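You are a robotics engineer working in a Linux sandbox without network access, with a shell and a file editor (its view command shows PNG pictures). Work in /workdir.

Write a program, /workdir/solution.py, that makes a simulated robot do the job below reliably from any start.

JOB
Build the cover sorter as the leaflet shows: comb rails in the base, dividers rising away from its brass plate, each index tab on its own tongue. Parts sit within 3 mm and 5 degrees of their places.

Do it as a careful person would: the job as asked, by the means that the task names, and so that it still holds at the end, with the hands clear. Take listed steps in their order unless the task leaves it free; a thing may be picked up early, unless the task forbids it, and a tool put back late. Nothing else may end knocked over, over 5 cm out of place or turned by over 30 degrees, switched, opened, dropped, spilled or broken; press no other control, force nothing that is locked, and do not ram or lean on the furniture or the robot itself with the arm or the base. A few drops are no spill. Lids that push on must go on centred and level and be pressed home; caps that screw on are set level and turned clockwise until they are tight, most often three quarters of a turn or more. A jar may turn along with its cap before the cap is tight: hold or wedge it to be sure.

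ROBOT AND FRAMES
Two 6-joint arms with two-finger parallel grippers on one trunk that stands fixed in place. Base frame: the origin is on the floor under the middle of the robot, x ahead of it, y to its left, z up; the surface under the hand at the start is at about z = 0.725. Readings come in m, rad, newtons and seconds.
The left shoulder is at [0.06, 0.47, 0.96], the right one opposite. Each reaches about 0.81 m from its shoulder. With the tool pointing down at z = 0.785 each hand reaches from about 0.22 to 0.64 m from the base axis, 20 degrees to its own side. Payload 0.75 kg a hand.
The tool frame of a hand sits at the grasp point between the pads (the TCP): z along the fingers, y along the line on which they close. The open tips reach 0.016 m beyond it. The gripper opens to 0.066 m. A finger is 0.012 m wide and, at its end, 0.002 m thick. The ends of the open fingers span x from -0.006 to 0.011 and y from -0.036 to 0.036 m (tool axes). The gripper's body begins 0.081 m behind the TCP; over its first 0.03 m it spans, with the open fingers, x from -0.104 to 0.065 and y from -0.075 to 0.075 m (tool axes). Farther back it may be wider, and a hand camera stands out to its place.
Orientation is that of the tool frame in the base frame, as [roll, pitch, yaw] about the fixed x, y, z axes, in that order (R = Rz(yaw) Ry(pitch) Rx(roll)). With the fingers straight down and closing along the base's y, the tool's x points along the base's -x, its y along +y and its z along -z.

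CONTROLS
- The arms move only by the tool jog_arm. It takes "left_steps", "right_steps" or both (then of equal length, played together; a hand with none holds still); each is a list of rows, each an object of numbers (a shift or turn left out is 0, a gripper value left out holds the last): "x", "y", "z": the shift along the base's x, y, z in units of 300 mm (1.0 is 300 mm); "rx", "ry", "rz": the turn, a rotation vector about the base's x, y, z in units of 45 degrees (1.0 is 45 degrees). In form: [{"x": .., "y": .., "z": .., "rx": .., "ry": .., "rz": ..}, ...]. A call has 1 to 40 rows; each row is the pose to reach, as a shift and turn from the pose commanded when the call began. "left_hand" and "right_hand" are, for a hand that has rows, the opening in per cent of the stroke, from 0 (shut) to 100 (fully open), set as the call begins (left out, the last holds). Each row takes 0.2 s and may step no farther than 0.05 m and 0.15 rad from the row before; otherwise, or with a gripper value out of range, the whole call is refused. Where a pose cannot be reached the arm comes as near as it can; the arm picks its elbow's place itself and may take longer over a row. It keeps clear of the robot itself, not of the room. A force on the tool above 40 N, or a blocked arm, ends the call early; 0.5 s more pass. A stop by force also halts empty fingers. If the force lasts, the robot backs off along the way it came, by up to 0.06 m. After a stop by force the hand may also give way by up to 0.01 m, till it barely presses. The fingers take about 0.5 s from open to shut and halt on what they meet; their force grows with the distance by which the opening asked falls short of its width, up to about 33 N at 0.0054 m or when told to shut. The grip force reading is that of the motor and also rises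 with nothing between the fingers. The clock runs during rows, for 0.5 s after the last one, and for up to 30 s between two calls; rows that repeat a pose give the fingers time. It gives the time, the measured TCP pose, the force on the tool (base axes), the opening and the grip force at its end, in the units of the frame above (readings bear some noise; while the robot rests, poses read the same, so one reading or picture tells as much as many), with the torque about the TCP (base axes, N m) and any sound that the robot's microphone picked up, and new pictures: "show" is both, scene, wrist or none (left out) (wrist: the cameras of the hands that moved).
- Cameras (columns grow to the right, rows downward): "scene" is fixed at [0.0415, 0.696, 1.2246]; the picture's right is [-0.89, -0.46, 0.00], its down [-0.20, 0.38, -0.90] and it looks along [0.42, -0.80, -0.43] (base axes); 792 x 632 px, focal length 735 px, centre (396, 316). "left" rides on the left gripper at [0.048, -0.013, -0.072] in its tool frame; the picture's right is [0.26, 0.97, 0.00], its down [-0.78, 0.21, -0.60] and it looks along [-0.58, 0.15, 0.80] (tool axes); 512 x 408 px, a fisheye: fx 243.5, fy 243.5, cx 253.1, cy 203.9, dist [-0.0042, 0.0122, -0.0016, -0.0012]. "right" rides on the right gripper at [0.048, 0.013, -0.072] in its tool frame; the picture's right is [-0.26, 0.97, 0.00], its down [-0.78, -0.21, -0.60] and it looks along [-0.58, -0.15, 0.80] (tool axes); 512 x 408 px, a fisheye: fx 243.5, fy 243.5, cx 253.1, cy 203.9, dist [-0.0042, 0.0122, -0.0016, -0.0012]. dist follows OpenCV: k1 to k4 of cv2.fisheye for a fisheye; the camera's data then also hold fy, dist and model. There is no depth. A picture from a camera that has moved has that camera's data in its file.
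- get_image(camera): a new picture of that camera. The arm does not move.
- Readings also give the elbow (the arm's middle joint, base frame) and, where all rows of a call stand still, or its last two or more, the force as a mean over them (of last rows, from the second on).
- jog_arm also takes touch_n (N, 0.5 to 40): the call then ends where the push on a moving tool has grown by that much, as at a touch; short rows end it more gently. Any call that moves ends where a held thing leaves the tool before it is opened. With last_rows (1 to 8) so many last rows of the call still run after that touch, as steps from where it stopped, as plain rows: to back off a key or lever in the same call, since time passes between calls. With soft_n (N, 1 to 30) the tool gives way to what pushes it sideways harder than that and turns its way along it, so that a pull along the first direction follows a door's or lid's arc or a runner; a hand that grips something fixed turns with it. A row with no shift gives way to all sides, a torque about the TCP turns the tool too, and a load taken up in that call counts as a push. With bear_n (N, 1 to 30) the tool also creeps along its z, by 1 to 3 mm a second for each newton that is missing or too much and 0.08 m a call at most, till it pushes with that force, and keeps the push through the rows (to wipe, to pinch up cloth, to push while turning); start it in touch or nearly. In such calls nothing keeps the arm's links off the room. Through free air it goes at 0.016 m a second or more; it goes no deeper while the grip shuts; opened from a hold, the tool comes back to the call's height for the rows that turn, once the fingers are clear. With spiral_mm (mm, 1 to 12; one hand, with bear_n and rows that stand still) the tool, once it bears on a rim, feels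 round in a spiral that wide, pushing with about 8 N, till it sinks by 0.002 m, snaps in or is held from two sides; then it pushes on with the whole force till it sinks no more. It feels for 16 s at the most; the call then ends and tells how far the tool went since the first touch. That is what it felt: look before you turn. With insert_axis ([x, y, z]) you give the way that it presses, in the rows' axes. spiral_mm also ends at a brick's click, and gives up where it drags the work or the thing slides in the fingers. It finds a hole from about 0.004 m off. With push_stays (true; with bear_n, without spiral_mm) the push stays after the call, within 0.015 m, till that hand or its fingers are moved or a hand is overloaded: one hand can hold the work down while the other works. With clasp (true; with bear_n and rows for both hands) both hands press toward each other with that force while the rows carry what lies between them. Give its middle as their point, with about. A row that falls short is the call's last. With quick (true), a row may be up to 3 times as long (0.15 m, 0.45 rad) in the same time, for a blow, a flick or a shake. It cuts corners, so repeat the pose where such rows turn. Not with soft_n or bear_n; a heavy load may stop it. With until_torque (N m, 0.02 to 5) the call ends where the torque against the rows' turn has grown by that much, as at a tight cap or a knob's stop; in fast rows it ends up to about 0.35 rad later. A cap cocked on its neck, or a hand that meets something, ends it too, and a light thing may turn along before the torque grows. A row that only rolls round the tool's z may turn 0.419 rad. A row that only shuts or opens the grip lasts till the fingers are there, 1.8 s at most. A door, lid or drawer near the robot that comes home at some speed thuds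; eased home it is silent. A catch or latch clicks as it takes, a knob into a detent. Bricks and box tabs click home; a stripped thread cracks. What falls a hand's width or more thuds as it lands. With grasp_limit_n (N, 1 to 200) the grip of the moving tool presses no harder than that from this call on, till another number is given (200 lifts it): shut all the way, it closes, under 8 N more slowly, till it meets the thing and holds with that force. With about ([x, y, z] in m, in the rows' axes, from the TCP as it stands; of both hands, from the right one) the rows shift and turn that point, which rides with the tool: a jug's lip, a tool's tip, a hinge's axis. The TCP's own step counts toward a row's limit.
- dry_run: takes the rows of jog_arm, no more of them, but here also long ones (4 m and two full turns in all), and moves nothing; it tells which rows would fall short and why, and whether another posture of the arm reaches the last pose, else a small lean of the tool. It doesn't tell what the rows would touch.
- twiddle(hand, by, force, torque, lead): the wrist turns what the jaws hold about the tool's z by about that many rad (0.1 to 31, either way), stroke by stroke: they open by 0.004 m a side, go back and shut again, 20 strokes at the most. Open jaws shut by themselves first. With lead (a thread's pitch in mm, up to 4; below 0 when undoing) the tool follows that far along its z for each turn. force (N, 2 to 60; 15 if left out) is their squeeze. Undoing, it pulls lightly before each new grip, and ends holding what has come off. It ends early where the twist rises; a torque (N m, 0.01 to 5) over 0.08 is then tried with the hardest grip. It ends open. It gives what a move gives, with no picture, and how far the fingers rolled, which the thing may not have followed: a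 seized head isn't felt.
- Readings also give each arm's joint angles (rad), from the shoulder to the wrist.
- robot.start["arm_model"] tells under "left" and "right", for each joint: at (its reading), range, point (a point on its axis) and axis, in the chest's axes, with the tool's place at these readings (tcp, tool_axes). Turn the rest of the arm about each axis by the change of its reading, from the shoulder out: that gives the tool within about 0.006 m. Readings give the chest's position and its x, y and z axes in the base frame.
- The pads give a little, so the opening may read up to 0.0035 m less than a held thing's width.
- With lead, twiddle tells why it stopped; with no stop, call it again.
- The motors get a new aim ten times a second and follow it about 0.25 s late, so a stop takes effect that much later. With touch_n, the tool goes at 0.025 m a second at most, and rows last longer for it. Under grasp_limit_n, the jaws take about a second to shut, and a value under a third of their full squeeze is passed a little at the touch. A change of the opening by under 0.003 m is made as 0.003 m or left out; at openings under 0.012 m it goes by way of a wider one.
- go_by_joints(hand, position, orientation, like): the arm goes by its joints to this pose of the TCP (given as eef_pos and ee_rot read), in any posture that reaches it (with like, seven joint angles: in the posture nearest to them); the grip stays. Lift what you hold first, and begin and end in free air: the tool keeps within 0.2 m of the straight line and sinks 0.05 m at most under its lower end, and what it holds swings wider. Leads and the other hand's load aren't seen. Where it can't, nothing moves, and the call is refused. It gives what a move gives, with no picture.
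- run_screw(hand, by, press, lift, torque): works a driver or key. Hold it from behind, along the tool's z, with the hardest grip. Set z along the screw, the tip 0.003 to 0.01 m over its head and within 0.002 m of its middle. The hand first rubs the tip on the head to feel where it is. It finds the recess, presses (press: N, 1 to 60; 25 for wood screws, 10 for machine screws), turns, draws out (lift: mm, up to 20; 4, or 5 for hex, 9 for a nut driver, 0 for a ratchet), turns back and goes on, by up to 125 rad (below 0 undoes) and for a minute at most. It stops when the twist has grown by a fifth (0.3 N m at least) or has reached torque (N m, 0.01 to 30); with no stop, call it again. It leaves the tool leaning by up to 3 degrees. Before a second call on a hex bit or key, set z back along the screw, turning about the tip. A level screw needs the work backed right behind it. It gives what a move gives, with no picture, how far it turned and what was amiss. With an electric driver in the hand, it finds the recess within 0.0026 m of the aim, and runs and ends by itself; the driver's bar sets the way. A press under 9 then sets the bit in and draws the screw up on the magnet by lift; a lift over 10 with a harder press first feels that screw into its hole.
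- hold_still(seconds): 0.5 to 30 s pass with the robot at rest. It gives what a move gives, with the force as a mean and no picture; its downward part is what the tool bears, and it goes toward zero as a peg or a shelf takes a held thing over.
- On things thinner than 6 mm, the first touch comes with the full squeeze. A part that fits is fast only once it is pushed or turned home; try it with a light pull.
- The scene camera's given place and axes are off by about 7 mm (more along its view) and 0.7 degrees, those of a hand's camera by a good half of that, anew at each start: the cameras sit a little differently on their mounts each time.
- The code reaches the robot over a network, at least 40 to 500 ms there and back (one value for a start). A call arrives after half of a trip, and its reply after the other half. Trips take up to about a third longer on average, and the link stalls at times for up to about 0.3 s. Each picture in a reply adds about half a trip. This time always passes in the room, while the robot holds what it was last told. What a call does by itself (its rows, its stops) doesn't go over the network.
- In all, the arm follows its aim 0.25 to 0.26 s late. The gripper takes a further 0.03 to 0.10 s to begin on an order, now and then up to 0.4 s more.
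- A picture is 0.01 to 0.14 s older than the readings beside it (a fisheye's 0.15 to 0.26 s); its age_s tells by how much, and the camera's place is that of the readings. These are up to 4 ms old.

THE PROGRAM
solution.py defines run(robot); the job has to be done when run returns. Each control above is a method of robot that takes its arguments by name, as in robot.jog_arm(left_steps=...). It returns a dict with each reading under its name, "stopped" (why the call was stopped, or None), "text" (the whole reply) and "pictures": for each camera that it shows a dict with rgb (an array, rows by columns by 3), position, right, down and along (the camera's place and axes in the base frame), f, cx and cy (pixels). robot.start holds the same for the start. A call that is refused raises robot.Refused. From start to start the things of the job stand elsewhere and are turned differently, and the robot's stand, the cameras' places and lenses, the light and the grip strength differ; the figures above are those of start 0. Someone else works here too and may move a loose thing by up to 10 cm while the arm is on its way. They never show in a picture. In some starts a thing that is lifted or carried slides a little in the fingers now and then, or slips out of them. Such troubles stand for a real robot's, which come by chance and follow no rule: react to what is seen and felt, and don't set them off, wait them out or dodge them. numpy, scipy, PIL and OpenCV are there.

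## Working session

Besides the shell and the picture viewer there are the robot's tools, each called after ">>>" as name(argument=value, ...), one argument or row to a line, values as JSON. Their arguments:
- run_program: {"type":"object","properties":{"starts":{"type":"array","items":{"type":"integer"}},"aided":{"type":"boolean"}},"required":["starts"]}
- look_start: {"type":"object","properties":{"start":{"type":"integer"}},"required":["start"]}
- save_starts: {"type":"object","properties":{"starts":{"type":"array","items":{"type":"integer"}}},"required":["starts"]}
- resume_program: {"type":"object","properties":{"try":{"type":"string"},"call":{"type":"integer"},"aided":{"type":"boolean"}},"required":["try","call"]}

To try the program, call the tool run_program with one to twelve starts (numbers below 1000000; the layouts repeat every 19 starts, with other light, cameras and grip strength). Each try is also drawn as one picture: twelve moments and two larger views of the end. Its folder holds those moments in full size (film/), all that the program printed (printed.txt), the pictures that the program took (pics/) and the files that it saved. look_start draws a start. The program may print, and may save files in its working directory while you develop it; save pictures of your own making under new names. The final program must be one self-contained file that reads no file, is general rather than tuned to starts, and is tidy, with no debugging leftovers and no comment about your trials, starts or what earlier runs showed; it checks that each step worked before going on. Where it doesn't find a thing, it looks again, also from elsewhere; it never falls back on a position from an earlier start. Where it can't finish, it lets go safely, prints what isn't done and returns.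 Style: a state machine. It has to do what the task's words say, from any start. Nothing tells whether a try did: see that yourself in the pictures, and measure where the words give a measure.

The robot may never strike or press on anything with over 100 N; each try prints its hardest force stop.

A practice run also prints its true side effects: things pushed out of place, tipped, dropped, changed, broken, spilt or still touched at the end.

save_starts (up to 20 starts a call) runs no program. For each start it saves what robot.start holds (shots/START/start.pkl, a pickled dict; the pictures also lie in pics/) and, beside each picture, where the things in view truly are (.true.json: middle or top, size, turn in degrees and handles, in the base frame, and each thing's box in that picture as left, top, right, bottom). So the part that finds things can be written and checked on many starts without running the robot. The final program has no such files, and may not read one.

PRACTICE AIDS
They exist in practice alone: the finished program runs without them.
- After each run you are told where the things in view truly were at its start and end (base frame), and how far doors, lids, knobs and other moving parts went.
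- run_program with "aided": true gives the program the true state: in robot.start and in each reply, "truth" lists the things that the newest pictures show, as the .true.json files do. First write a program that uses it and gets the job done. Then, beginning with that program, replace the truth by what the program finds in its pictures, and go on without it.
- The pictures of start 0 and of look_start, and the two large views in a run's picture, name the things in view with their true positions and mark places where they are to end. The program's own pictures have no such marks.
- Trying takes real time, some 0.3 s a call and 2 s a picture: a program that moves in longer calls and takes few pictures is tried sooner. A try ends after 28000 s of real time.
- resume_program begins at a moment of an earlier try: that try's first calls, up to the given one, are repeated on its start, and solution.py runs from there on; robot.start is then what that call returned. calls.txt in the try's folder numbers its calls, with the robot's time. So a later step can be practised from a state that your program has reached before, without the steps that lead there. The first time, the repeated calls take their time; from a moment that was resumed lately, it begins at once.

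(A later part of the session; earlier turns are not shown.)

```bash
cd /workdir; rm -rf /tmp/src_025; cp -r src /tmp/src_025; ./build.sh dev/trace.py; cat src/a_geometry.py src/b_pictures.py src/c_arms.py
```

```text
from collections import Counter
from contextlib import contextmanager
from copy import copy
from enum import Enum, auto
from functools import partial
from itertools import product

import cv2
import numpy as np
from scipy.spatial import cKDTree
from scipy.spatial.transform import Rotation

# --------------------------------------------------------------------------------------
# The kit (metres). A part's frame stands at the middle of its foot, x along it, z up.
# The base's x points to the right and its y away from the brass plate.
# --------------------------------------------------------------------------------------
TABLE_Z = 0.725
BASE_SIZE = (0.210, 0.220, 0.020)
GROOVE_X, GROOVE_WIDTH, GROOVE_LENGTH, GROOVE_DEPTH = 0.088, 0.007, 0.197, 0.008
RAIL_SIZE = (0.196, 0.006, 0.048)
SLOT_PITCH, SLOT_WIDTH, SLOT_DEPTH = 0.028, 0.006, 0.020
DIVIDER_LENGTH, DIVIDER_THICKNESS, NOTCH_WIDTH = 0.204, 0.005, 0.007
DIVIDER_HEIGHTS = tuple(0.056 + 0.011 * k for k in range(7))
TONGUE_X = (None, -0.070, -0.042, -0.014, 0.014, 0.042, 0.070)
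TONGUE_WIDTH, TONGUE_HEIGHT = 0.016, 0.010
TAB_SIZE, TAB_RADIUS = (0.032, 0.012, 0.026), 0.0008
TAB_COLOURS = (None, "red", "orange", "yellow", "green", "blue", "purple")
RACK_FLOOR = 0.010
RAIL_RACK_SIZE, RAIL_RACK_PITCH = (0.150, 0.084, 0.022), 0.044
DIVIDER_RACK_SIZE, DIVIDER_RACK_PITCH = (0.130, 0.268, 0.024), 0.038
RACK_ORDER = (1, 0, 4, 2, 6, 3, 5)

EX, EY, EZ = np.eye(3)


# --------------------------------------------------------------------------------------
# Poses
# --------------------------------------------------------------------------------------
def rotation(vector):
    """The rotation matrix of a rotation vector."""
    return cv2.Rodrigues(np.asarray(vector, float))[0]


def rotation_vector(matrix):
    return Rotation.from_matrix(matrix[:3, :3]).as_rotvec()


def pose(position=(0, 0, 0), turn=None):
    """A 4 x 4 pose from a position and a rotation matrix."""
    matrix = np.eye(4)
    matrix[:3, 3] = position
    if turn is not None:
        matrix[:3, :3] = turn
    return matrix


def upright(x, y, z, yaw=0.0):
    return pose((x, y, z), rotation(EZ * yaw))


def nudge(change):
    """The pose of a small shift and rotation vector."""
    return pose(change[:3], rotation(change[3:]))


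def inverse(matrix):
    return pose(-matrix[:3, :3].T @ matrix[:3, 3], matrix[:3, :3].T)


def transform(matrix, points):
    return np.asarray(points, float) @ matrix[:3, :3].T + matrix[:3, 3]


def transform_by_each(matrices, points):
    return points @ np.swapaxes(matrices[:, :3, :3], 1, 2) + matrices[:, None, :3, 3]


def yaw_of(matrix):
    return np.arctan2(matrix[1, 0], matrix[0, 0])


def wrap(angle, period=2 * np.pi):
    return (angle + period / 2) % period - period / 2


def turn_between(a, b):
    return np.arccos(np.clip((np.trace(a[:3, :3].T @ b[:3, :3]) - 1) / 2, -1, 1))


def between(start, end, longest_shift, longest_turn, fewest=1):
    """Evenly spaced poses on the straight way from one pose to another, without the first."""
    shift, turn = end[:3, 3] - start[:3, 3], rotation_vector(end[:3, :3] @ start[:3, :3].T)
    count = max(fewest, 1 + int(max(np.linalg.norm(shift) / longest_shift, np.linalg.norm(turn) / longest_turn)))
    return [pose(start[:3, 3] + shift * part, rotation(turn * part) @ start[:3, :3])
            for part in np.arange(1, count + 1) / count]


def in_own_axes(matrix, spreads):
    """The spreads of shifts and turns, given in a frame's parent's axes, roughly in its own."""
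    return np.sqrt(np.square(np.reshape(spreads, (2, 3))) @ matrix[:3, :3] ** 2).ravel()


def frame_twists(matrix):
    """Columns: the world twists of shifts along and turns about a frame's own axes."""
    axes = matrix[:3, :3]
    return np.block([[axes, np.cross(matrix[:3, 3], axes.T).T], [np.zeros((3, 3)), axes]])


# --------------------------------------------------------------------------------------
# Shapes: points on the edges, to match with pictures, and boxes, to know what hides what
# --------------------------------------------------------------------------------------
class Shape:
    """Its edges are rounded with a radius."""

    def __init__(self, radius=0.0):
        self.radius, self.rows, self.boxes = radius, [], []

    def add_edge(self, start, end, normal_a, normal_b):
        """Points 1 mm apart; 'stride' is the spacing at which a point is still used."""
        start, end = np.array(start, float), np.array(end, float)
        length = np.linalg.norm(end - start)
        count, number = max(1, int(length / 0.001) - 1), len(self.rows)
        for index in range(count):
            away = abs(index - count // 2)
            stride = 0.001 * (away & -away) if away else length
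            point = start + (end - start) * (index + 1) / (count + 1)
            self.rows.append(np.r_[point, (end - start) / length, normal_a, normal_b, stride, number])

    def add_solid(self, low, high):
        self.boxes.append((low, high))

    def add_block(self, size):
        low, high = np.multiply(size, (-0.5, -0.5, 0)), np.multiply(size, (0.5, 0.5, 1))
        self.add_solid(low, high)
        self.add_outline([(low[0], 0), (high[0], 0), (high[0], high[2]), (low[0], high[2])], size[1])

    def add_outline(self, corners, thickness):
        """The edges of a plate whose outline runs anticlockwise in x and z."""
        corners = np.array([(x, 0, z) for x, z in corners])
        sides = np.roll(corners, -1, axis=0) - corners
        normals = np.cross(EY, sides / np.linalg.norm(sides, axis=1, keepdims=True))
        half = EY * thickness / 2
        for k, (corner, side, normal) in enumerate(zip(corners, sides, normals)):
            self.add_edge(corner + half, corner + side + half, normal, EY)
            self.add_edge(corner - half, corner + side - half, normal, -EY)
            if normals[k - 1] @ side < 0:
                self.add_edge(corner - half, corner + half, normals[k - 1], normal)

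    def finish(self):
        rows = np.array(self.rows).reshape(-1, 14)
        self.points, self.directions, self.normals_a, self.normals_b = np.split(rows[:, :12], 4, axis=1)
        self.strides, self.edges = rows[:, 12:].T
        self.boxes = np.array(self.boxes, float).reshape(-1, 2, 3)
        corners = np.r_[self.points, self.boxes.reshape(-1, 3)]
        self.bounds = np.array([corners.min(axis=0), corners.max(axis=0)])
        return self

    def seen_from(self, eye):
        """Which points face an eye, and where on their rounded edges they seem to lie."""
        a, b = (((eye - self.points) * normals).sum(axis=1, keepdims=True) for normals in (self.normals_a, self.normals_b))
        outward = np.where(a * b < 0, np.abs(b) * self.normals_a + np.abs(a) * self.normals_b, self.normals_a + self.normals_b)
        inward = self.normals_a + self.normals_b - outward / np.linalg.norm(outward, axis=1, keepdims=True)
        return np.maximum(a, b)[:, 0] > 0, self.points - self.radius * inward

    def face_points(self):
        """Points spread over the faces of the bounding box, and the faces' normals."""
        grid = np.array([point for point in product((-1, -0.55, 0, 0.55, 1), repeat=3) if np.sum(np.abs(point) == 1) == 1])
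        return self.bounds.mean(axis=0) + grid * np.ptp(self.bounds, axis=0) / 2, np.trunc(grid)

    def corners(self):
        return np.array(list(product(*self.bounds.T)))

    def depth(self, eye, rays, limit=np.inf):
        """After how many of their lengths some rays from an eye meet the boxes (all in the shape's frame)."""
        rays, depth = np.where(np.abs(rays) < 1e-9, 1e-9, rays)[:, None], np.zeros(len(rays))
        for boxes in (self.bounds[None], self.boxes):
            met = depth < limit
            near, far = (boxes[:, 0] + 2e-4 - eye) / rays[met], (boxes[:, 1] - 2e-4 - eye) / rays[met]
            enter, leave = np.minimum(near, far).max(axis=2), np.maximum(near, far).min(axis=2)
            depth[met] = np.where((enter < leave) & (leave > 0), enter, np.inf).min(axis=1)
        return depth

    def hides(self, eye, points):
        return self.depth(eye, points - eye, 1) < 1

    def distance(self, points, within):
        """How far outside the boxes the points lie, as far as that is less than 'within'."""
        distance = np.full(points.shape[:-1], within)
        near = ((points > self.bounds[0] - within) & (points < self.bounds[1] + within)).all(axis=-1)
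        outside = np.abs(points[near][:, None] - self.boxes.mean(axis=1)) - np.ptp(self.boxes, axis=1) / 2
        apart = np.linalg.norm(np.maximum(outside, 0), axis=2) + np.minimum(outside.max(axis=2), 0)
        distance[near] = np.minimum(within, apart.min(axis=1))
        return distance


def block_shape(size, radius=0.0):
    shape = Shape(radius)
    shape.add_block(size)
    return shape.finish()


def base_shape():
    shape = Shape()
    shape.add_block(BASE_SIZE)
    across, along = EX * GROOVE_WIDTH / 2, EY * GROOVE_LENGTH / 2
    for x in (-GROOVE_X, GROOVE_X):
        middle = np.array([x, 0, BASE_SIZE[2]])
        for sign in (-1, 1):
            shape.add_edge(middle + sign * across - along, middle + sign * across + along, EZ, -sign * EX)
            shape.add_edge(middle + sign * along - across, middle + sign * along + across, EZ, -sign * EY)
    return shape.finish()


def rail_shape():
    shape = Shape()
    end, half, top = RAIL_SIZE[0] / 2, RAIL_SIZE[1] / 2, RAIL_SIZE[2]
    floor = top - SLOT_DEPTH
    corners, tooth_end = [(-end, 0), (end, 0), (end, top)], end
    for k in range(3, -4, -1):
        right, left = k * SLOT_PITCH + SLOT_WIDTH / 2, k * SLOT_PITCH - SLOT_WIDTH / 2
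        corners += [(right, top), (right, floor), (left, floor), (left, top)]
        shape.add_solid((right, -half, 0), (tooth_end, half, top))
        tooth_end = left
    shape.add_solid((-end, -half, 0), (tooth_end, half, top))
    shape.add_solid((-end, -half, 0), (end, half, floor))
    shape.add_outline(corners + [(-end, top)], RAIL_SIZE[1])
    return shape.finish()


def divider_shape(rank):
    shape = Shape()
    end, half, top = DIVIDER_LENGTH / 2, DIVIDER_THICKNESS / 2, DIVIDER_HEIGHTS[rank]
    inner, outer = GROOVE_X - NOTCH_WIDTH / 2, GROOVE_X + NOTCH_WIDTH / 2
    corners = [(-end, 0), (-outer, 0), (-outer, SLOT_DEPTH), (-inner, SLOT_DEPTH), (-inner, 0),
               (inner, 0), (inner, SLOT_DEPTH), (outer, SLOT_DEPTH), (outer, 0), (end, 0), (end, top)]
    for left, right, foot in ((-end, end, SLOT_DEPTH), (-end, -outer, 0), (-inner, inner, 0), (outer, end, 0)):
        shape.add_solid((left, -half, foot), (right, half, top))
    if TONGUE_X[rank] is not None:
        left, right = TONGUE_X[rank] - TONGUE_WIDTH / 2, TONGUE_X[rank] + TONGUE_WIDTH / 2
        tip = top + TONGUE_HEIGHT
        corners += [(right, top), (right, tip), (left, tip), (left, top)]
        shape.add_solid((left, -half, SLOT_DEPTH), (right, half, tip))
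    shape.add_outline(corners + [(-end, top)], DIVIDER_THICKNESS)
    return shape.finish()


# --------------------------------------------------------------------------------------
# Pictures
# --------------------------------------------------------------------------------------
# Each colour runs from a deep to a pale tint: log(red / green) and log(blue / green), less the table's.
# Where a picture glares, it runs on through a bleached tint to white.
TINTS = {
    "red": ((1.25, 0.00), (0.70, 0.05), (0.40, 0.10)), "orange": ((0.72, -0.85), (0.52, -0.38), (0.18, -0.22)),
    "yellow": ((0.33, -1.20), (0.18, -0.38), (0.14, -0.22)), "green": ((-0.48, -0.33), (-0.22, -0.17), (-0.10, -0.05)),
    "blue": ((-0.32, 0.58), (-0.10, 0.40), (0.00, 0.27)), "purple": ((0.53, 0.68), (0.28, 0.38), (0.22, 0.28)),
    "table": ((-0.02, 0.00), (0.03, 0.01), (0.08, 0.07)), "walnut": ((0.52, -0.14), (0.24, 0.12), (0.20, 0.12)),
    "cherry": ((0.68, -0.32), (0.45, -0.06), (0.20, -0.03)), "plywood": ((0.38, -0.28), (0.16, 0.04), (0.14, 0.06)),
}
GLARE = 240


def square(size):
    return np.ones((size, size), np.uint8)


class Picture:
    """One picture with its lens and the maps that the matching works on."""

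    DIRECTIONS = 8

    def __init__(self, data):
        self.rgb = np.ascontiguousarray(data["rgb"])
        self.focal = np.array([data["f"], data.get("fy", data["f"])])
        self.centre = np.array([data["cx"], data["cy"]])
        self.distortion = np.array(data["dist"]) if "dist" in data else None
        axes = np.array([data["right"], data["down"], data["along"]]).T
        self.given_pose = pose(data["position"], Rotation.from_matrix(axes).as_matrix())
        self.height, self.width = self.rgb.shape[:2]
        self.smooth = cv2.GaussianBlur(self.rgb.astype(np.float32), (0, 0), 0.6)
        red, green, blue = cv2.split(self.smooth)
        self.features = cv2.merge([(red + green + blue) / 3, 1.6 * (red - green), 0.8 * (green - blue)])
        self.usable = np.zeros((self.height, self.width), np.uint8)
        self.usable[3:-3, 3:-3] = 1
        if self.distortion is not None:
            rows, columns = np.ogrid[:self.height, :self.width]
            self.usable[np.hypot(columns - self.centre[0], rows - self.centre[1]) > 1.03 * self.focal[0]] = 0
        self.spread = 1.5 if self.distortion is None else 0.9
        self.eye = self.given_pose
        self._distances = self._tints = self._white = None

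    def cover(self, pieces, margin):
        """What lies within a margin (pixels) of some convex pieces, given in the camera's frame."""
        covered = np.zeros_like(self.usable)
        for corners in pieces:
            if self.distortion is None:
                corners = np.maximum(corners, (-np.inf, -np.inf, 0.03))
            cv2.fillConvexPoly(covered, np.rint(cv2.convexHull(self.project(corners).astype(np.float32))).astype(np.int32), 1)
        return cv2.dilate(covered, square(2 * margin + 1))

    def blot(self, pieces, in_front=()):
        self.leave_out(self.cover(pieces, 4) > self.cover(in_front, 3))

    def leave_out(self, covered):
        self.usable, self._distances = self.usable * (covered == 0), None

    def tints(self):
        if self._tints is None:
            logs = np.log(self.smooth + 8)
            tints = logs[..., ::2] - logs[..., 1:2]
            greenish = tints[(self.usable > 0) & (tints.max(axis=2) < -0.02) & (self.smooth[..., 1] < GLARE)]
            self._white = -np.median(greenish, axis=0) if len(greenish) > 3000 else np.full(2, 0.14, np.float32)
            self._tints = tints + self._white
        return self._tints

    def likeness(self, colour, pixels):
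        """How well (0 to 1) the pixels fit a colour; sheer white fits any colour a little."""
        def fit(tints, start, end):
            off, span = tints - start, end - start
            miss = off - np.clip(off @ span / (span @ span), 0, 1)[..., None] * span
            return np.exp(-(miss ** 2).sum(axis=-1) / (2 * 0.08 ** 2))

        tints, glares = self.lookup(self.tints(), pixels), self.lookup(self.smooth, pixels).max(axis=-1) > GLARE
        run = np.array([*TINTS[colour], self._white], np.float32)
        likeness, glaring = fit(tints, *run[:2]), tints[glares]
        likeness[glares] = np.max([fit(glaring, *run[k:k + 2]) for k in range(3)], axis=0) * np.minimum(
            1, 0.2 + np.linalg.norm(glaring - self._white, axis=1) / (0.4 * np.linalg.norm(run[0] - self._white)))
        return likeness

    def view(self, points, hiders=()):
        """The pixels of points in the room, and which of them can be seen."""
        pixels = self.project(transform(inverse(self.eye), points))
        seen = self.lookup(self.usable, pixels) > 0
        for hider in hiders:
            into = inverse(hider.pose())
            seen[seen] = ~hider.shape.hides(transform(into, self.eye[:3, 3]), transform(into, points[seen]))
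        return pixels, seen

    def _bend(self, angle):
        return np.polyval(np.r_[self.distortion[::-1], 1], angle * angle)

    def project(self, points):
        """Pixels of points given in the camera's frame."""
        if self.distortion is None:
            scale = 1 / np.maximum(points[..., 2], 1e-4)
        else:
            radius = np.hypot(points[..., 0], points[..., 1]) + 1e-12
            angle = np.minimum(np.arctan2(radius, points[..., 2]), 1.6)
            scale = angle * self._bend(angle) / radius
        return self.centre + self.focal * points[..., :2] * scale[..., None]

    def rays(self, pixels):
        """Directions, in the camera's frame, in which pixels look."""
        flat = (np.asarray(pixels, float) - self.centre) / self.focal
        radius = np.linalg.norm(flat, axis=-1, keepdims=True) + 1e-12
        angle = np.arctan(radius)
        if self.distortion is not None:
            for _ in range(6):
                angle = radius / self._bend(angle)
        return np.concatenate([flat / radius * np.sin(angle), np.cos(angle)], axis=-1)

    def lookup(self, image, pixels):
        """The nearest pixel's value; the picture's border stands for what lies outside."""
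        columns = np.clip(np.rint(pixels[..., 0]).astype(int), 0, self.width - 1)
        rows = np.clip(np.rint(pixels[..., 1]).astype(int), 0, self.height - 1)
        return image[rows, columns]

    @staticmethod
    def sample(image, pixels):
        pixels = pixels.astype(np.float32)
        return cv2.remap(image, pixels[..., 0], pixels[..., 1], cv2.INTER_LINEAR, borderMode=cv2.BORDER_REPLICATE)

    def edge_distances(self):
        """For each direction of an edge's normal, the distance to the nearest such edge."""
        if self._distances is None:
            gx = cv2.Sobel(self.features, cv2.CV_32F, 1, 0, scale=1 / 8)
            gy = cv2.Sobel(self.features, cv2.CV_32F, 0, 1, scale=1 / 8)
            xx, xy, yy = (cv2.GaussianBlur((a * b).sum(axis=2), (0, 0), 0.7) for a, b in ((gx, gx), (gx, gy), (gy, gy)))
            angle = 0.5 * np.arctan2(2 * xy, xx - yy)
            normal = np.dstack([np.cos(angle), np.sin(angle)])
            slope = np.linalg.norm(gx * normal[..., :1] + gy * normal[..., 1:], axis=2)
            grid = np.dstack(np.meshgrid(np.arange(self.width), np.arange(self.height)))
            crest = (slope >= self.sample(slope, grid + normal)) & (slope >= self.sample(slope, grid - normal))
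            crest &= (slope > 0.035 * (self.features[..., 0] + 40)) & (self.usable > 0)
            step = np.pi / self.DIRECTIONS
            self._distances = np.array([
                cv2.distanceTransform((~(crest & (np.abs(wrap(angle - k * step, np.pi)) < step))).astype(np.uint8),
                                      cv2.DIST_L2, 3) for k in range(self.DIRECTIONS)], np.float16)
        return self._distances

    def edge_distance(self, pixels, normals):
        """How far each pixel is from an edge with such a normal."""
        turn = np.arctan2(normals[..., 1], normals[..., 0])
        direction = np.rint(turn * self.DIRECTIONS / np.pi).astype(int) % self.DIRECTIONS
        columns = np.clip(np.rint(pixels[..., 0]).astype(int), 0, self.width - 1)
        rows = np.clip(np.rint(pixels[..., 1]).astype(int), 0, self.height - 1)
        return self.edge_distances()[direction, rows, columns].astype(np.float32)

    def find_edges(self, pixels, normals, reach):
        """Along each normal, the offset of the likeliest edge and how clear it is (0 to 1)."""
        offsets = np.arange(-reach - 1, reach + 1.01, 0.5)
        line = pixels[:, None] + offsets[None, :, None] * normals[:, None]
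        aside = normals[:, None, ::-1] * (-1, 1)
        profile = sum(self.sample(self.features, line + k * aside) for k in (-1, 0, 1)) / 3
        slope = np.linalg.norm(profile[:, 2:] - profile[:, :-2], axis=2)
        before, middle, after = slope[:, :-2], slope[:, 1:-1], slope[:, 2:]
        contrast = middle / (profile[:, 2:-2, 0] + 40)
        offsets = offsets[2:-2]
        score = ((middle >= before) & (middle > after)) * np.minimum(contrast, 0.15) * np.exp(-(offsets / reach) ** 2)
        best = (np.arange(len(pixels)), score.argmax(axis=1))
        curvature = np.minimum(before[best] - 2 * middle[best] + after[best], -1e-6)
        offset = offsets[best[1]] + np.clip(0.25 * (before[best] - after[best]) / curvature, -0.3, 0.3)
        return offset, (score[best] > 0) * np.clip((contrast[best] - 0.02) / 0.05, 0, 1)


# --------------------------------------------------------------------------------------
# Arms. Joint vectors are (waist, shoulder, elbow, forearm roll, wrist pitch, wrist roll);
# the kinematics take one vector or a whole array of them.
# --------------------------------------------------------------------------------------
JOINTS = [0, 1, 3, 4, 5, 6]
JOINT_AXES = (2, 1, 1, 0, 1, 0)
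JOINT_ZEROS = np.array([0, 0, -np.pi / 2, 0, 0, 0])
LINKS = np.array([(0, 0, 0), (0.05955, 0, 0.3), (0.3, 0, 0), (0, 0, 0), (0, 0, 0), (0.2, 0, 0)])
UPPER_ARM, FOREARM, HAND_LENGTH = np.linalg.norm(LINKS[[1, 2, 5]], axis=1)
LIMIT_MARGINS = np.array([0.06, 0.015, 0.06, 0.06, 0.06, 0.06])
FULL_OPENING = 0.066
TOOL_IN_WRIST = np.array([[0, 0, 1], [0, 1, 0], [-1, 0, 0]], float)

# One finger, with y measured outward from its pad: two convex pieces, and its straight edges,
# each with the side from which it is seen.
FINGER_PIECES = (
    np.array([(8.6, 0, 16), (8.2, 2, 16), (-1.7, 0, 16), (-1.7, 2, 16), (18, 6, -37), (18, 24, -33),
              (-28, 7.2, -56), (-14, 24, -35)]) / 1000,
    np.array([(18, 6, -37), (18, 26, -34), (25, 7, -43), (25, 28, -43), (28.5, 7, -50), (28.5, 30, -50),
              (27, 7, -58), (27, 31, -58), (-28, 7.2, -56), (-21, 8, -80), (18, 8, -80), (18, 38, -80),
              (-21, 38, -80)]) / 1000,
)
FINGER_EDGES = np.array([
    [(8.6, 3.0, 13.5), (14.9, 17.1, -18.3), (1, 0, 0)],
    [(9.1, 0.2, 13.0), (14.2, 3.5, -16.0), (1, 0, 0)],
    [(-2.9, 0.3, 12.1), (-22.6, 5.7, -41.7), (0, -1, 0)],
    [(7.0, -0.1, 15.6), (0.0, -0.1, 15.7), (0, -1, 0)],
]) / 1000
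# The gripper's bar, its fisheye, the mount opposite, and its motor.
HAND_BOXES = np.array([
    [(-30, -75, -111), (30, 75, -81)], [(30, -32, -115), (66, 32, -62)],
    [(-106, -23, -135), (-30, 23, -81)], [(-35, -45, -230), (35, 45, -111)],
]) / 1000
# The controller keeps balls round the hand (x, y, z, radius) off a box round the robot's stand (front, side, top).
HAND_BALLS = np.array([(0, 0, 0, 30), (-61, 0, -134, 66), (0, 25, -15, 31), (0, -25, -15, 31), (-20, 0, -87, 85)]) / 1000
STAND = (0.168, 0.246, 0.826)


def room_to_stand(tools):
    centres = transform_by_each(tools.reshape(-1, 4, 4), HAND_BALLS[:, :3])
    outside = np.linalg.norm(np.maximum(np.abs(centres) - STAND, 0), axis=2)
    return (outside - HAND_BALLS[:, 3] - 0.015).min(axis=1).reshape(tools.shape[:-2])


def hand_points(opening):
    """Points on a hand, each with the room that it needs."""
    tip, root = FINGER_PIECES[0][:4], FINGER_PIECES[0][4:]
    tip, root = np.r_[tip, [(tip[1] + tip[3]) / 2]], np.r_[root, [(root[1] + root[3]) / 2]]
    finger = np.concatenate([tip + part * (root - tip) for part in np.linspace(0, 1, 13)] + [FINGER_PIECES[1]])
    finger = finger + EY * opening / 2
    groups = [(finger, 0.001), (finger * (1, -1, 1), 0.001), (np.outer((-0.14, -0.17, -0.2, -0.23), EZ), 0.05)]
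    for low, high in HAND_BOXES[:3]:
        axes = [np.linspace(a, b, 2 + int((b - a) / 0.016)) for a, b in zip(low, high)]
        points = np.stack(np.meshgrid(*axes), axis=-1).reshape(-1, 3)
        groups.append((points[((points[:, :2] == high[:2]).any(axis=1)) | (points[:, :2] == low[:2]).any(axis=1)
                              | (points[:, 2] == high[2])], 0.007))
    return np.concatenate([np.c_[points, np.full(len(points), room)] for points, room in groups])


def finger_pieces(opening):
    return [(piece + EY * opening / 2) * (1, side, 1) for side in (-1, 1) for piece in FINGER_PIECES]


def finger_shape(opening):
    shape = Shape()
    for side in (-1, 1):
        for start, end, normal in (FINGER_EDGES + np.outer((1, 1, 0), EY * opening / 2)) * (1, side, 1):
            shape.add_edge(start, end, normal, normal)
    return shape.finish()


def axis_rotation(axis, angles):
    """Rotation matrices about x, y or z (0, 1, 2)."""
    a, b = (axis + 1) % 3, (axis + 2) % 3
    matrix = np.zeros(np.shape(angles) + (3, 3))
    matrix[..., axis, axis] = 1
    matrix[..., a, a] = matrix[..., b, b] = np.cos(angles)
    matrix[..., b, a] = np.sin(angles)
    matrix[..., a, b] = -matrix[..., b, a]
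    return matrix


def tool_pose(position, heading, lean=0.0):
    """A tool that points down with its camera side toward a heading, then leans its tips that way."""
    return pose(position, axis_rotation(2, heading) @ axis_rotation(1, -lean) @ np.diag((1.0, -1.0, -1.0)))


class Arm:
    """One arm's kinematics and its latest readings."""

    def __init__(self, name, start):
        self.name = name
        model = start["arm_model"][name]
        self.limits = np.array(model["range"])[JOINTS]
        self.shoulder = np.add(start["chest position"], model["point"][1])
        self.side = np.sign(self.shoulder[1])
        mirror = model["axis"][0][2]
        self.signs = np.array([mirror, 1, 1, mirror, 1, mirror])
        self.read(start)

    def chain(self, joints):
        """The tool's pose, and each joint's axis and a point on it."""
        shape = np.shape(joints)[:-1]
        tool, axes, points = np.zeros(shape + (4, 4)), np.empty(shape + (6, 3)), np.empty(shape + (6, 3))
        frame, place = np.eye(3), self.shoulder
        for k, axis in enumerate(JOINT_AXES):
            frame = frame @ axis_rotation(axis, joints[..., k] + JOINT_ZEROS[k])
            axes[..., k, :], points[..., k, :] = frame[..., axis], place
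            place = place + frame @ LINKS[k]
        tool[..., :3, :3], tool[..., :3, 3], tool[..., 3, 3] = frame @ TOOL_IN_WRIST, place, 1
        return tool, axes, points

    def forward(self, joints):
        return self.chain(joints)[0]

    def wrist(self, tool):
        """From the shoulder to the wrist."""
        return tool[..., :3, 3] - HAND_LENGTH * tool[..., :3, 2] - self.shoulder

    def solve(self, tool):
        """The joints for a tool pose, with the elbow up; out of reach, the arm points at it."""
        wrist = self.wrist(tool)
        span = np.linalg.norm(wrist, axis=-1)
        joints = np.empty(np.shape(span) + (6,))
        joints[..., 0] = np.arctan2(wrist[..., 1], wrist[..., 0])
        dip = -np.arcsin(wrist[..., 2] / span)
        upper, fore = (np.arccos(np.clip((a * a + span * span - b * b) / (2 * a * span), -1, 1))
                       for a, b in ((UPPER_ARM, FOREARM), (FOREARM, UPPER_ARM)))
        joints[..., 1] = dip - upper + np.arctan2(LINKS[1, 2], LINKS[1, 0])
        joints[..., 2] = dip + fore - joints[..., 1] - JOINT_ZEROS[2]
        forearm = axis_rotation(2, joints[..., 0]) @ axis_rotation(1, dip + fore)
        rest = np.swapaxes(forearm, -1, -2) @ tool[..., :3, :3] @ TOOL_IN_WRIST.T
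        joints[..., 3] = np.arctan2(rest[..., 1, 0], -rest[..., 2, 0])
        joints[..., 4] = np.arccos(np.clip(rest[..., 0, 0], -1, 1))
        joints[..., 5] = np.arctan2(rest[..., 0, 1], rest[..., 0, 2])
        return joints

    def leeway(self, joints, tools=None):
        """How far (rad) the joints are from a limit, a stretched elbow, a straight wrist or the robot's stand."""
        bend = joints[..., 2] + JOINT_ZEROS[2] + np.arctan2(LINKS[1, 2], LINKS[1, 0])
        to_limits = np.minimum(joints - self.limits[:, 0], self.limits[:, 1] - joints) - LIMIT_MARGINS
        to_stand = 8 * room_to_stand(self.forward(joints) if tools is None else tools)
        return np.min([to_limits.min(axis=-1), bend - 0.36, 2.4 - bend, joints[..., 4] - 0.25,
                       2.0 - np.abs(joints[..., 3]), to_stand], axis=0)

    def raised(self, joints, rise):
        """The joints with the tool that much higher, and drawn in where it would be out of reach."""
        tool = pose(EZ * rise) @ self.forward(joints)
        wrist = self.wrist(tool)
        allowed = np.sqrt(max(0.58 ** 2 - wrist[2] ** 2, 0.04))
        tool[:2, 3] -= wrist[:2] * max(0, 1 - allowed / np.linalg.norm(wrist[:2]))
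        solved = self.solve(tool)
        fits = self.leeway(solved) > -0.04 and np.abs(solved - joints)[3:].max() < 1.2
        return solved if fits else np.r_[solved[:3], joints[3:]]

    def mismatch(self, joints, target):
        """How far a pose is from the tool at these joints, and the Jacobian there."""
        tool, axes, points = self.chain(joints)
        error = np.r_[target[:3, 3] - tool[:3, 3], rotation_vector(target[:3, :3] @ tool[:3, :3].T)]
        return error, np.r_[np.cross(axes, tool[:3, 3] - points).T, axes.T]

    def loads(self, joints):
        """Roughly, the torque that the arm's own weight puts on each joint."""
        tool, axes, points = self.chain(joints)
        hand = tool[..., :3, 3] - 0.11 * tool[..., :3, 2] - 0.01 * tool[..., :3, 0]
        loads = np.zeros(np.shape(joints))
        for last, mass, place in ((2, 0.6, points[..., 2, :]), (3, 0.5, points[..., 3, :]), (5, 0.9, hand)):
            levers = np.cross(axes, place[..., None, :] - points)[..., 2]
            loads[..., :last] -= 9.81 * mass * levers[..., :last]
        return loads

    def read(self, reply):
        """Take in a reply's readings; the joint angles are sharpened with the tool's pose."""
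        joints = np.array(reply[self.name + "_joint angles"])[JOINTS] * self.signs
        tool = pose(reply[self.name + "_eef_pos"], Rotation.from_euler("xyz", reply[self.name + "_ee_rot"]).as_matrix())
        error, jacobian = self.mismatch(joints, tool)
        weighted = jacobian.T * np.repeat((1 / 0.00015, 1 / 0.0007), 3) ** 2
        self.joints = joints + np.linalg.solve(weighted @ jacobian + np.eye(6) / 0.0006 ** 2, weighted @ error)
        self.opening = reply[self.name + "_grip_width"]
```

>>> run_program(
  starts=[6,44,113,98,99,100],
  aided=true,
)

```text
start 6: the program ran to its end; ended at 1366 s after 695 calls; force stops 0; side effects: none; picture: runs/025_start6/film.png
truly, at the start (base frame, m): sorter base middle [0.402, -0.04, 0.735], turned -90.0 degrees; comb rail middle [0.386, 0.158, 0.759], turned -4.0 degrees; comb rail middle [0.383, 0.114, 0.759], turned -4.0 degrees; plywood divider middle [0.338, -0.287, 0.763], turned -104.0 degrees; plywood divider middle [0.301, -0.278, 0.773], turned -104.0 degrees; red index tab middle [0.34, 0.346, 0.738], turned 136.0 degrees; plywood divider middle [0.411, -0.306, 0.779], turned -104.0 degrees; orange index tab middle [0.483, 0.282, 0.738], turned 177.0 degrees; plywood divider middle [0.485, -0.325, 0.784], turned -104.0 degrees; yellow index tab middle [0.539, 0.288, 0.738], turned 4.0 degrees; plywood divider middle [0.374, -0.297, 0.79], turned -104.0 degrees; green index tab middle [0.313, 0.243, 0.738], turned 121.0 degrees; plywood divider middle [0.522, -0.334, 0.795], turned -104.0 degrees; blue index tab middle [0.523, 0.193, 0.738], turned -76.0 degrees; plywood divider middle [0.448, -0.315, 0.801], turned -104.0 degrees; purple index tab middle [0.5, 0.346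, 0.738], turned -84.0 degrees
truly, at the end (base frame, m): sorter base middle [0.404, -0.041, 0.735], turned -90.0 degrees; comb rail middle [0.404, 0.047, 0.761], turned 180.0 degrees; comb rail middle [0.404, -0.129, 0.761], turned 180.0 degrees; plywood divider middle [0.32, -0.041, 0.773], turned -90.0 degrees; plywood divider middle [0.348, -0.041, 0.783], turned -90.0 degrees; red index tab middle [0.347, 0.029, 0.825], turned 90.0 degrees; plywood divider middle [0.376, -0.04, 0.789], turned -90.0 degrees; orange index tab middle [0.375, 0.002, 0.836], turned -90.0 degrees; plywood divider middle [0.404, -0.041, 0.794], turned -90.0 degrees; yellow index tab middle [0.403, -0.027, 0.847], turned -90.0 degrees; plywood divider middle [0.432, -0.041, 0.8], turned -90.0 degrees; green index tab middle [0.432, -0.056, 0.858], turned -90.0 degrees; plywood divider middle [0.46, -0.042, 0.805], turned -90.0 degrees; blue index tab middle [0.46, -0.084, 0.869], turned 90.0 degrees; plywood divider middle [0.488, -0.042, 0.811], turned -90.0 degrees; purple index tab middle [0.487, -0.112, 0.88], turned -90.0 degrees
wall 2163 cpu 200 MB 315

start 44: the program ran to its end; ended at 1513 s after 641 calls; force stops 0; side effects: none; picture: runs/025_start44/film.png
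truly, at the start (base frame, m): sorter base middle [0.402, -0.04, 0.735], turned -90.0 degrees; comb rail middle [0.386, 0.158, 0.759], turned -4.0 degrees; comb rail middle [0.383, 0.114, 0.759], turned -4.0 degrees; plywood divider middle [0.338, -0.287, 0.763], turned -104.0 degrees; plywood divider middle [0.301, -0.278, 0.773], turned -104.0 degrees; red index tab middle [0.34, 0.346, 0.738], turned 136.0 degrees; plywood divider middle [0.411, -0.306, 0.779], turned -104.0 degrees; orange index tab middle [0.483, 0.282, 0.738], turned 177.0 degrees; plywood divider middle [0.485, -0.325, 0.784], turned -104.0 degrees; yellow index tab middle [0.539, 0.288, 0.738], turned 4.0 degrees; plywood divider middle [0.374, -0.297, 0.79], turned -104.0 degrees; green index tab middle [0.313, 0.243, 0.738], turned 121.0 degrees; plywood divider middle [0.522, -0.334, 0.795], turned -104.0 degrees; blue index tab middle [0.523, 0.193, 0.738], turned -76.0 degrees; plywood divider middle [0.448, -0.315, 0.801], turned -104.0 degrees; purple index tab middle [0.5, 0.346, 0.738], turned -84.0 degrees
truly, at the end (base frame, m): sorter base middle [0.404, -0.041, 0.735], turned -90.0 degrees; comb rail middle [0.404, 0.047, 0.761], turned 180.0 degrees; comb rail middle [0.403, -0.129, 0.761], turned 180.0 degrees; plywood divider middle [0.32, -0.041, 0.773], turned 90.0 degrees; plywood divider middle [0.348, -0.041, 0.783], turned -90.0 degrees; red index tab middle [0.349, 0.029, 0.825], turned -90.0 degrees; plywood divider middle [0.376, -0.041, 0.789], turned -90.0 degrees; orange index tab middle [0.377, 0.001, 0.836], turned -90.0 degrees; plywood divider middle [0.404, -0.04, 0.794], turned -90.0 degrees; yellow index tab middle [0.404, -0.027, 0.847], turned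 -91.0 degrees; plywood divider middle [0.432, -0.041, 0.8], turned -90.0 degrees; green index tab middle [0.432, -0.055, 0.858], turned -90.0 degrees; plywood divider middle [0.46, -0.042, 0.805], turned -90.0 degrees; blue index tab middle [0.46, -0.083, 0.869], turned 90.0 degrees; plywood divider middle [0.488, -0.041, 0.811], turned -90.0 degrees; purple index tab middle [0.487, -0.111, 0.88], turned -91.0 degrees
wall 2294 cpu 197 MB 324

start 113: the program ran to its end; ended at 1280 s after 650 calls; force stops 0; side effects: none; picture: runs/025_start113/film.png
truly, at the start (base frame, m): sorter base middle [0.466, -0.053, 0.735], turned -89.0 degrees; comb rail middle [0.515, 0.184, 0.759], turned 0.0 degrees; comb rail middle [0.515, 0.14, 0.759], turned 0.0 degrees; plywood divider middle [0.38, -0.316, 0.763], turned -85.0 degrees; plywood divider middle [0.342, -0.319, 0.773], turned -85.0 degrees; red index tab middle [0.542, 0.271, 0.738], turned 34.0 degrees; plywood divider middle [0.456, -0.309, 0.779], turned -85.0 degrees; orange index tab middle [0.462, 0.255, 0.738], turned 40.0 degrees; plywood divider middle [0.531, -0.302, 0.784], turned -85.0 degrees; yellow index tab middle [0.713, 0.274, 0.738], turned 120.0 degrees; plywood divider middle [0.418, -0.312, 0.79], turned -85.0 degrees; green index tab middle [0.672, 0.198, 0.738], turned 83.0 degrees; plywood divider middle [0.569, -0.298, 0.795], turned -85.0 degrees; blue index tab middle [0.44, 0.392, 0.738], turned 4.0 degrees; plywood divider middle [0.493, -0.305, 0.801], turned -85.0 degrees; purple index tab middle [0.353, 0.119, 0.738], turned 105.0 degrees
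truly, at the end (base frame, m): sorter base middle [0.424, -0.004, 0.735], turned -99.0 degrees; comb rail middle [0.439, 0.083, 0.761], turned -9.0 degrees; comb rail middle [0.411, -0.09, 0.761], turned -9.0 degrees; plywood divider middle [0.341, 0.01, 0.773], turned -99.0 degrees; plywood divider middle [0.369, 0.006, 0.783], turned -99.0 degrees; red index tab middle [0.381, 0.075, 0.825], turned -99.0 degrees; plywood divider middle [0.397, 0.001, 0.789], turned -99.0 degrees; orange index tab middle [0.404, 0.042, 0.836], turned -99.0 degrees; plywood divider middle [0.425, -0.003, 0.794], turned -99.0 degrees; yellow index tab middle [0.427, 0.011, 0.847], turned 81.0 degrees; plywood divider middle [0.452, -0.008, 0.8], turned -99.0 degrees; green index tab middle [0.45, -0.021, 0.858], turned 81.0 degrees; plywood divider middle [0.48, -0.012, 0.805], turned -99.0 degrees; blue index tab middle [0.473, -0.054, 0.869], turned 81.0 degrees; plywood divider middle [0.507, -0.016, 0.811], turned -99.0 degrees; purple index tab middle [0.496, -0.086, 0.88], turned -99.0 degrees
wall 2091 cpu 188 MB 316

start 98: the program ran to its end; ended at 1276 s after 673 calls; force stops 0; side effects: none; picture: runs/025_start98/film.png
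truly, at the start (base frame, m): sorter base middle [0.476, 0.064, 0.735], turned 85.0 degrees; comb rail middle [0.479, 0.298, 0.759], turned 18.0 degrees; comb rail middle [0.492, 0.256, 0.759], turned 18.0 degrees; plywood divider middle [0.366, -0.184, 0.763], turned -88.0 degrees; plywood divider middle [0.328, -0.185, 0.773], turned -88.0 degrees; red index tab middle [0.33, 0.217, 0.738], turned 78.0 degrees; plywood divider middle [0.442, -0.181, 0.779], turned -88.0 degrees; orange index tab middle [0.58, 0.496, 0.738], turned 120.0 degrees; plywood divider middle [0.518, -0.179, 0.784], turned -88.0 degrees; yellow index tab middle [0.387, 0.507, 0.738], turned -139.0 degrees; plywood divider middle [0.404, -0.183, 0.79], turned -88.0 degrees; green index tab middle [0.623, 0.284, 0.738], turned 45.0 degrees; plywood divider middle [0.556, -0.178, 0.795], turned -88.0 degrees; blue index tab middle [0.393, 0.434, 0.738], turned 40.0 degrees; plywood divider middle [0.48, -0.18, 0.801], turned -88.0 degrees; purple index tab middle [0.333, 0.286, 0.738], turned 94.0 degrees
truly, at the end (base frame, m): sorter base middle [0.404, 0.051, 0.735], turned 92.0 degrees; comb rail middle [0.407, -0.037, 0.761], turned 2.0 degrees; comb rail middle [0.401, 0.139, 0.761], turned 2.0 degrees; plywood divider middle [0.488, 0.054, 0.773], turned -88.0 degrees; plywood divider middle [0.46, 0.053, 0.783], turned 92.0 degrees; red index tab middle [0.464, -0.017, 0.825], turned 92.0 degrees; plywood divider middle [0.432, 0.052, 0.789], turned 92.0 degrees; orange index tab middle [0.434, 0.01, 0.836], turned 92.0 degrees; plywood divider middle [0.404, 0.051, 0.794], turned 92.0 degrees; yellow index tab middle [0.405, 0.037, 0.847], turned 92.0 degrees; plywood divider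 middle [0.376, 0.05, 0.8], turned 92.0 degrees; green index tab middle [0.376, 0.063, 0.858], turned -88.0 degrees; plywood divider middle [0.348, 0.049, 0.805], turned 92.0 degrees; blue index tab middle [0.347, 0.091, 0.869], turned 92.0 degrees; plywood divider middle [0.32, 0.047, 0.811], turned 92.0 degrees; purple index tab middle [0.318, 0.117, 0.88], turned 92.0 degrees
wall 2101 cpu 201 MB 327

start 99: the program ran to its end; ended at 1287 s after 688 calls; force stops 0; side effects: none; picture: runs/025_start99/film.png
truly, at the start (base frame, m): sorter base middle [0.464, -0.046, 0.735], turned -97.0 degrees; comb rail middle [0.44, 0.157, 0.759], turned 0.0 degrees; comb rail middle [0.44, 0.113, 0.759], turned 0.0 degrees; plywood divider middle [0.331, -0.356, 0.763], turned -90.0 degrees; plywood divider middle [0.293, -0.356, 0.773], turned -90.0 degrees; red index tab middle [0.597, 0.355, 0.738], turned 153.0 degrees; plywood divider middle [0.407, -0.356, 0.779], turned -90.0 degrees; orange index tab middle [0.466, 0.284, 0.738], turned 17.0 degrees; plywood divider middle [0.483, -0.356, 0.784], turned -90.0 degrees; yellow index tab middle [0.575, 0.243, 0.738], turned -35.0 degrees; plywood divider middle [0.369, -0.356, 0.79], turned -90.0 degrees; green index tab middle [0.39, 0.211, 0.738], turned 161.0 degrees; plywood divider middle [0.521, -0.356, 0.795], turned -90.0 degrees; blue index tab middle [0.619, 0.12, 0.738], turned 177.0 degrees; plywood divider middle [0.445, -0.356, 0.801], turned -90.0 degrees; purple index tab middle [0.439, 0.33, 0.738], turned -97.0 degrees
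truly, at the end (base frame, m): sorter base middle [0.421, -0.085, 0.735], turned -97.0 degrees; comb rail middle [0.411, -0.173, 0.761], turned -6.0 degrees; comb rail middle [0.431, 0.002, 0.761], turned -6.0 degrees; plywood divider middle [0.338, -0.075, 0.773], turned -97.0 degrees; plywood divider middle [0.366, -0.079, 0.783], turned -96.0 degrees; red index tab middle [0.374, -0.009, 0.825], turned 84.0 degrees; plywood divider middle [0.393, -0.082, 0.789], turned -96.0 degrees; orange index tab middle [0.398, -0.041, 0.836], turned 83.0 degrees; plywood divider middle [0.421, -0.085, 0.794], turned -97.0 degrees; yellow index tab middle [0.423, -0.072, 0.847], turned -97.0 degrees; plywood divider middle [0.449, -0.088, 0.8], turned -97.0 degrees; green index tab middle [0.447, -0.102, 0.858], turned -97.0 degrees; plywood divider middle [0.477, -0.091, 0.805], turned -97.0 degrees; blue index tab middle [0.472, -0.133, 0.869], turned 83.0 degrees; plywood divider middle [0.505, -0.094, 0.811], turned -97.0 degrees; purple index tab middle [0.497, -0.163, 0.88], turned 84.0 degrees
wall 2142 cpu 218 MB 317

start 100: the program ran to its end; ended at 1525 s after 793 calls; force stops 0; side effects: none; picture: runs/025_start100/film.png
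truly, at the start (base frame, m): sorter base middle [0.527, -0.008, 0.735], turned -76.0 degrees; comb rail middle [0.421, 0.226, 0.759], turned -12.0 degrees; comb rail middle [0.412, 0.183, 0.759], turned -12.0 degrees; plywood divider middle [0.411, -0.265, 0.763], turned -93.0 degrees; plywood divider middle [0.373, -0.263, 0.773], turned -93.0 degrees; red index tab middle [0.362, 0.111, 0.738], turned 71.0 degrees; plywood divider middle [0.487, -0.268, 0.779], turned -93.0 degrees; orange index tab middle [0.347, 0.304, 0.738], turned -27.0 degrees; plywood divider middle [0.563, -0.272, 0.784], turned -93.0 degrees; yellow index tab middle [0.564, 0.285, 0.738], turned 108.0 degrees; plywood divider middle [0.449, -0.266, 0.79], turned -93.0 degrees; green index tab middle [0.625, 0.254, 0.738], turned 117.0 degrees; plywood divider middle [0.601, -0.274, 0.795], turned -93.0 degrees; blue index tab middle [0.488, 0.374, 0.738], turned 113.0 degrees; plywood divider middle [0.525, -0.27, 0.801], turned -93.0 degrees; purple index tab middle [0.598, 0.161, 0.738], turned 62.0 degrees
truly, at the end (base frame, m): sorter base middle [0.412, 0.026, 0.735], turned -85.0 degrees; comb rail middle [0.419, -0.061, 0.761], turned -175.0 degrees; comb rail middle [0.405, 0.114, 0.761], turned 5.0 degrees; plywood divider middle [0.328, 0.019, 0.773], turned -85.0 degrees; plywood divider middle [0.357, 0.021, 0.783], turned -85.0 degrees; red index tab middle [0.351, 0.091, 0.825], turned 95.0 degrees; plywood divider middle [0.384, 0.024, 0.789], turned -85.0 degrees; orange index tab middle [0.381, 0.066, 0.836], turned -85.0 degrees; plywood divider middle [0.412, 0.027, 0.794], turned -85.0 degrees; yellow index tab middle [0.411, 0.041, 0.847], turned -85.0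 degrees; plywood divider middle [0.44, 0.029, 0.8], turned -85.0 degrees; green index tab middle [0.441, 0.015, 0.858], turned 95.0 degrees; plywood divider middle [0.468, 0.031, 0.805], turned -85.0 degrees; blue index tab middle [0.471, -0.011, 0.869], turned -85.0 degrees; plywood divider middle [0.496, 0.033, 0.811], turned -85.0 degrees; purple index tab middle [0.502, -0.036, 0.88], turned -85.0 degrees
lift: the divider 3 has slipped out of the fingers
release: the blue tab does not sit right
wall 2380 cpu 217 MB 408
```

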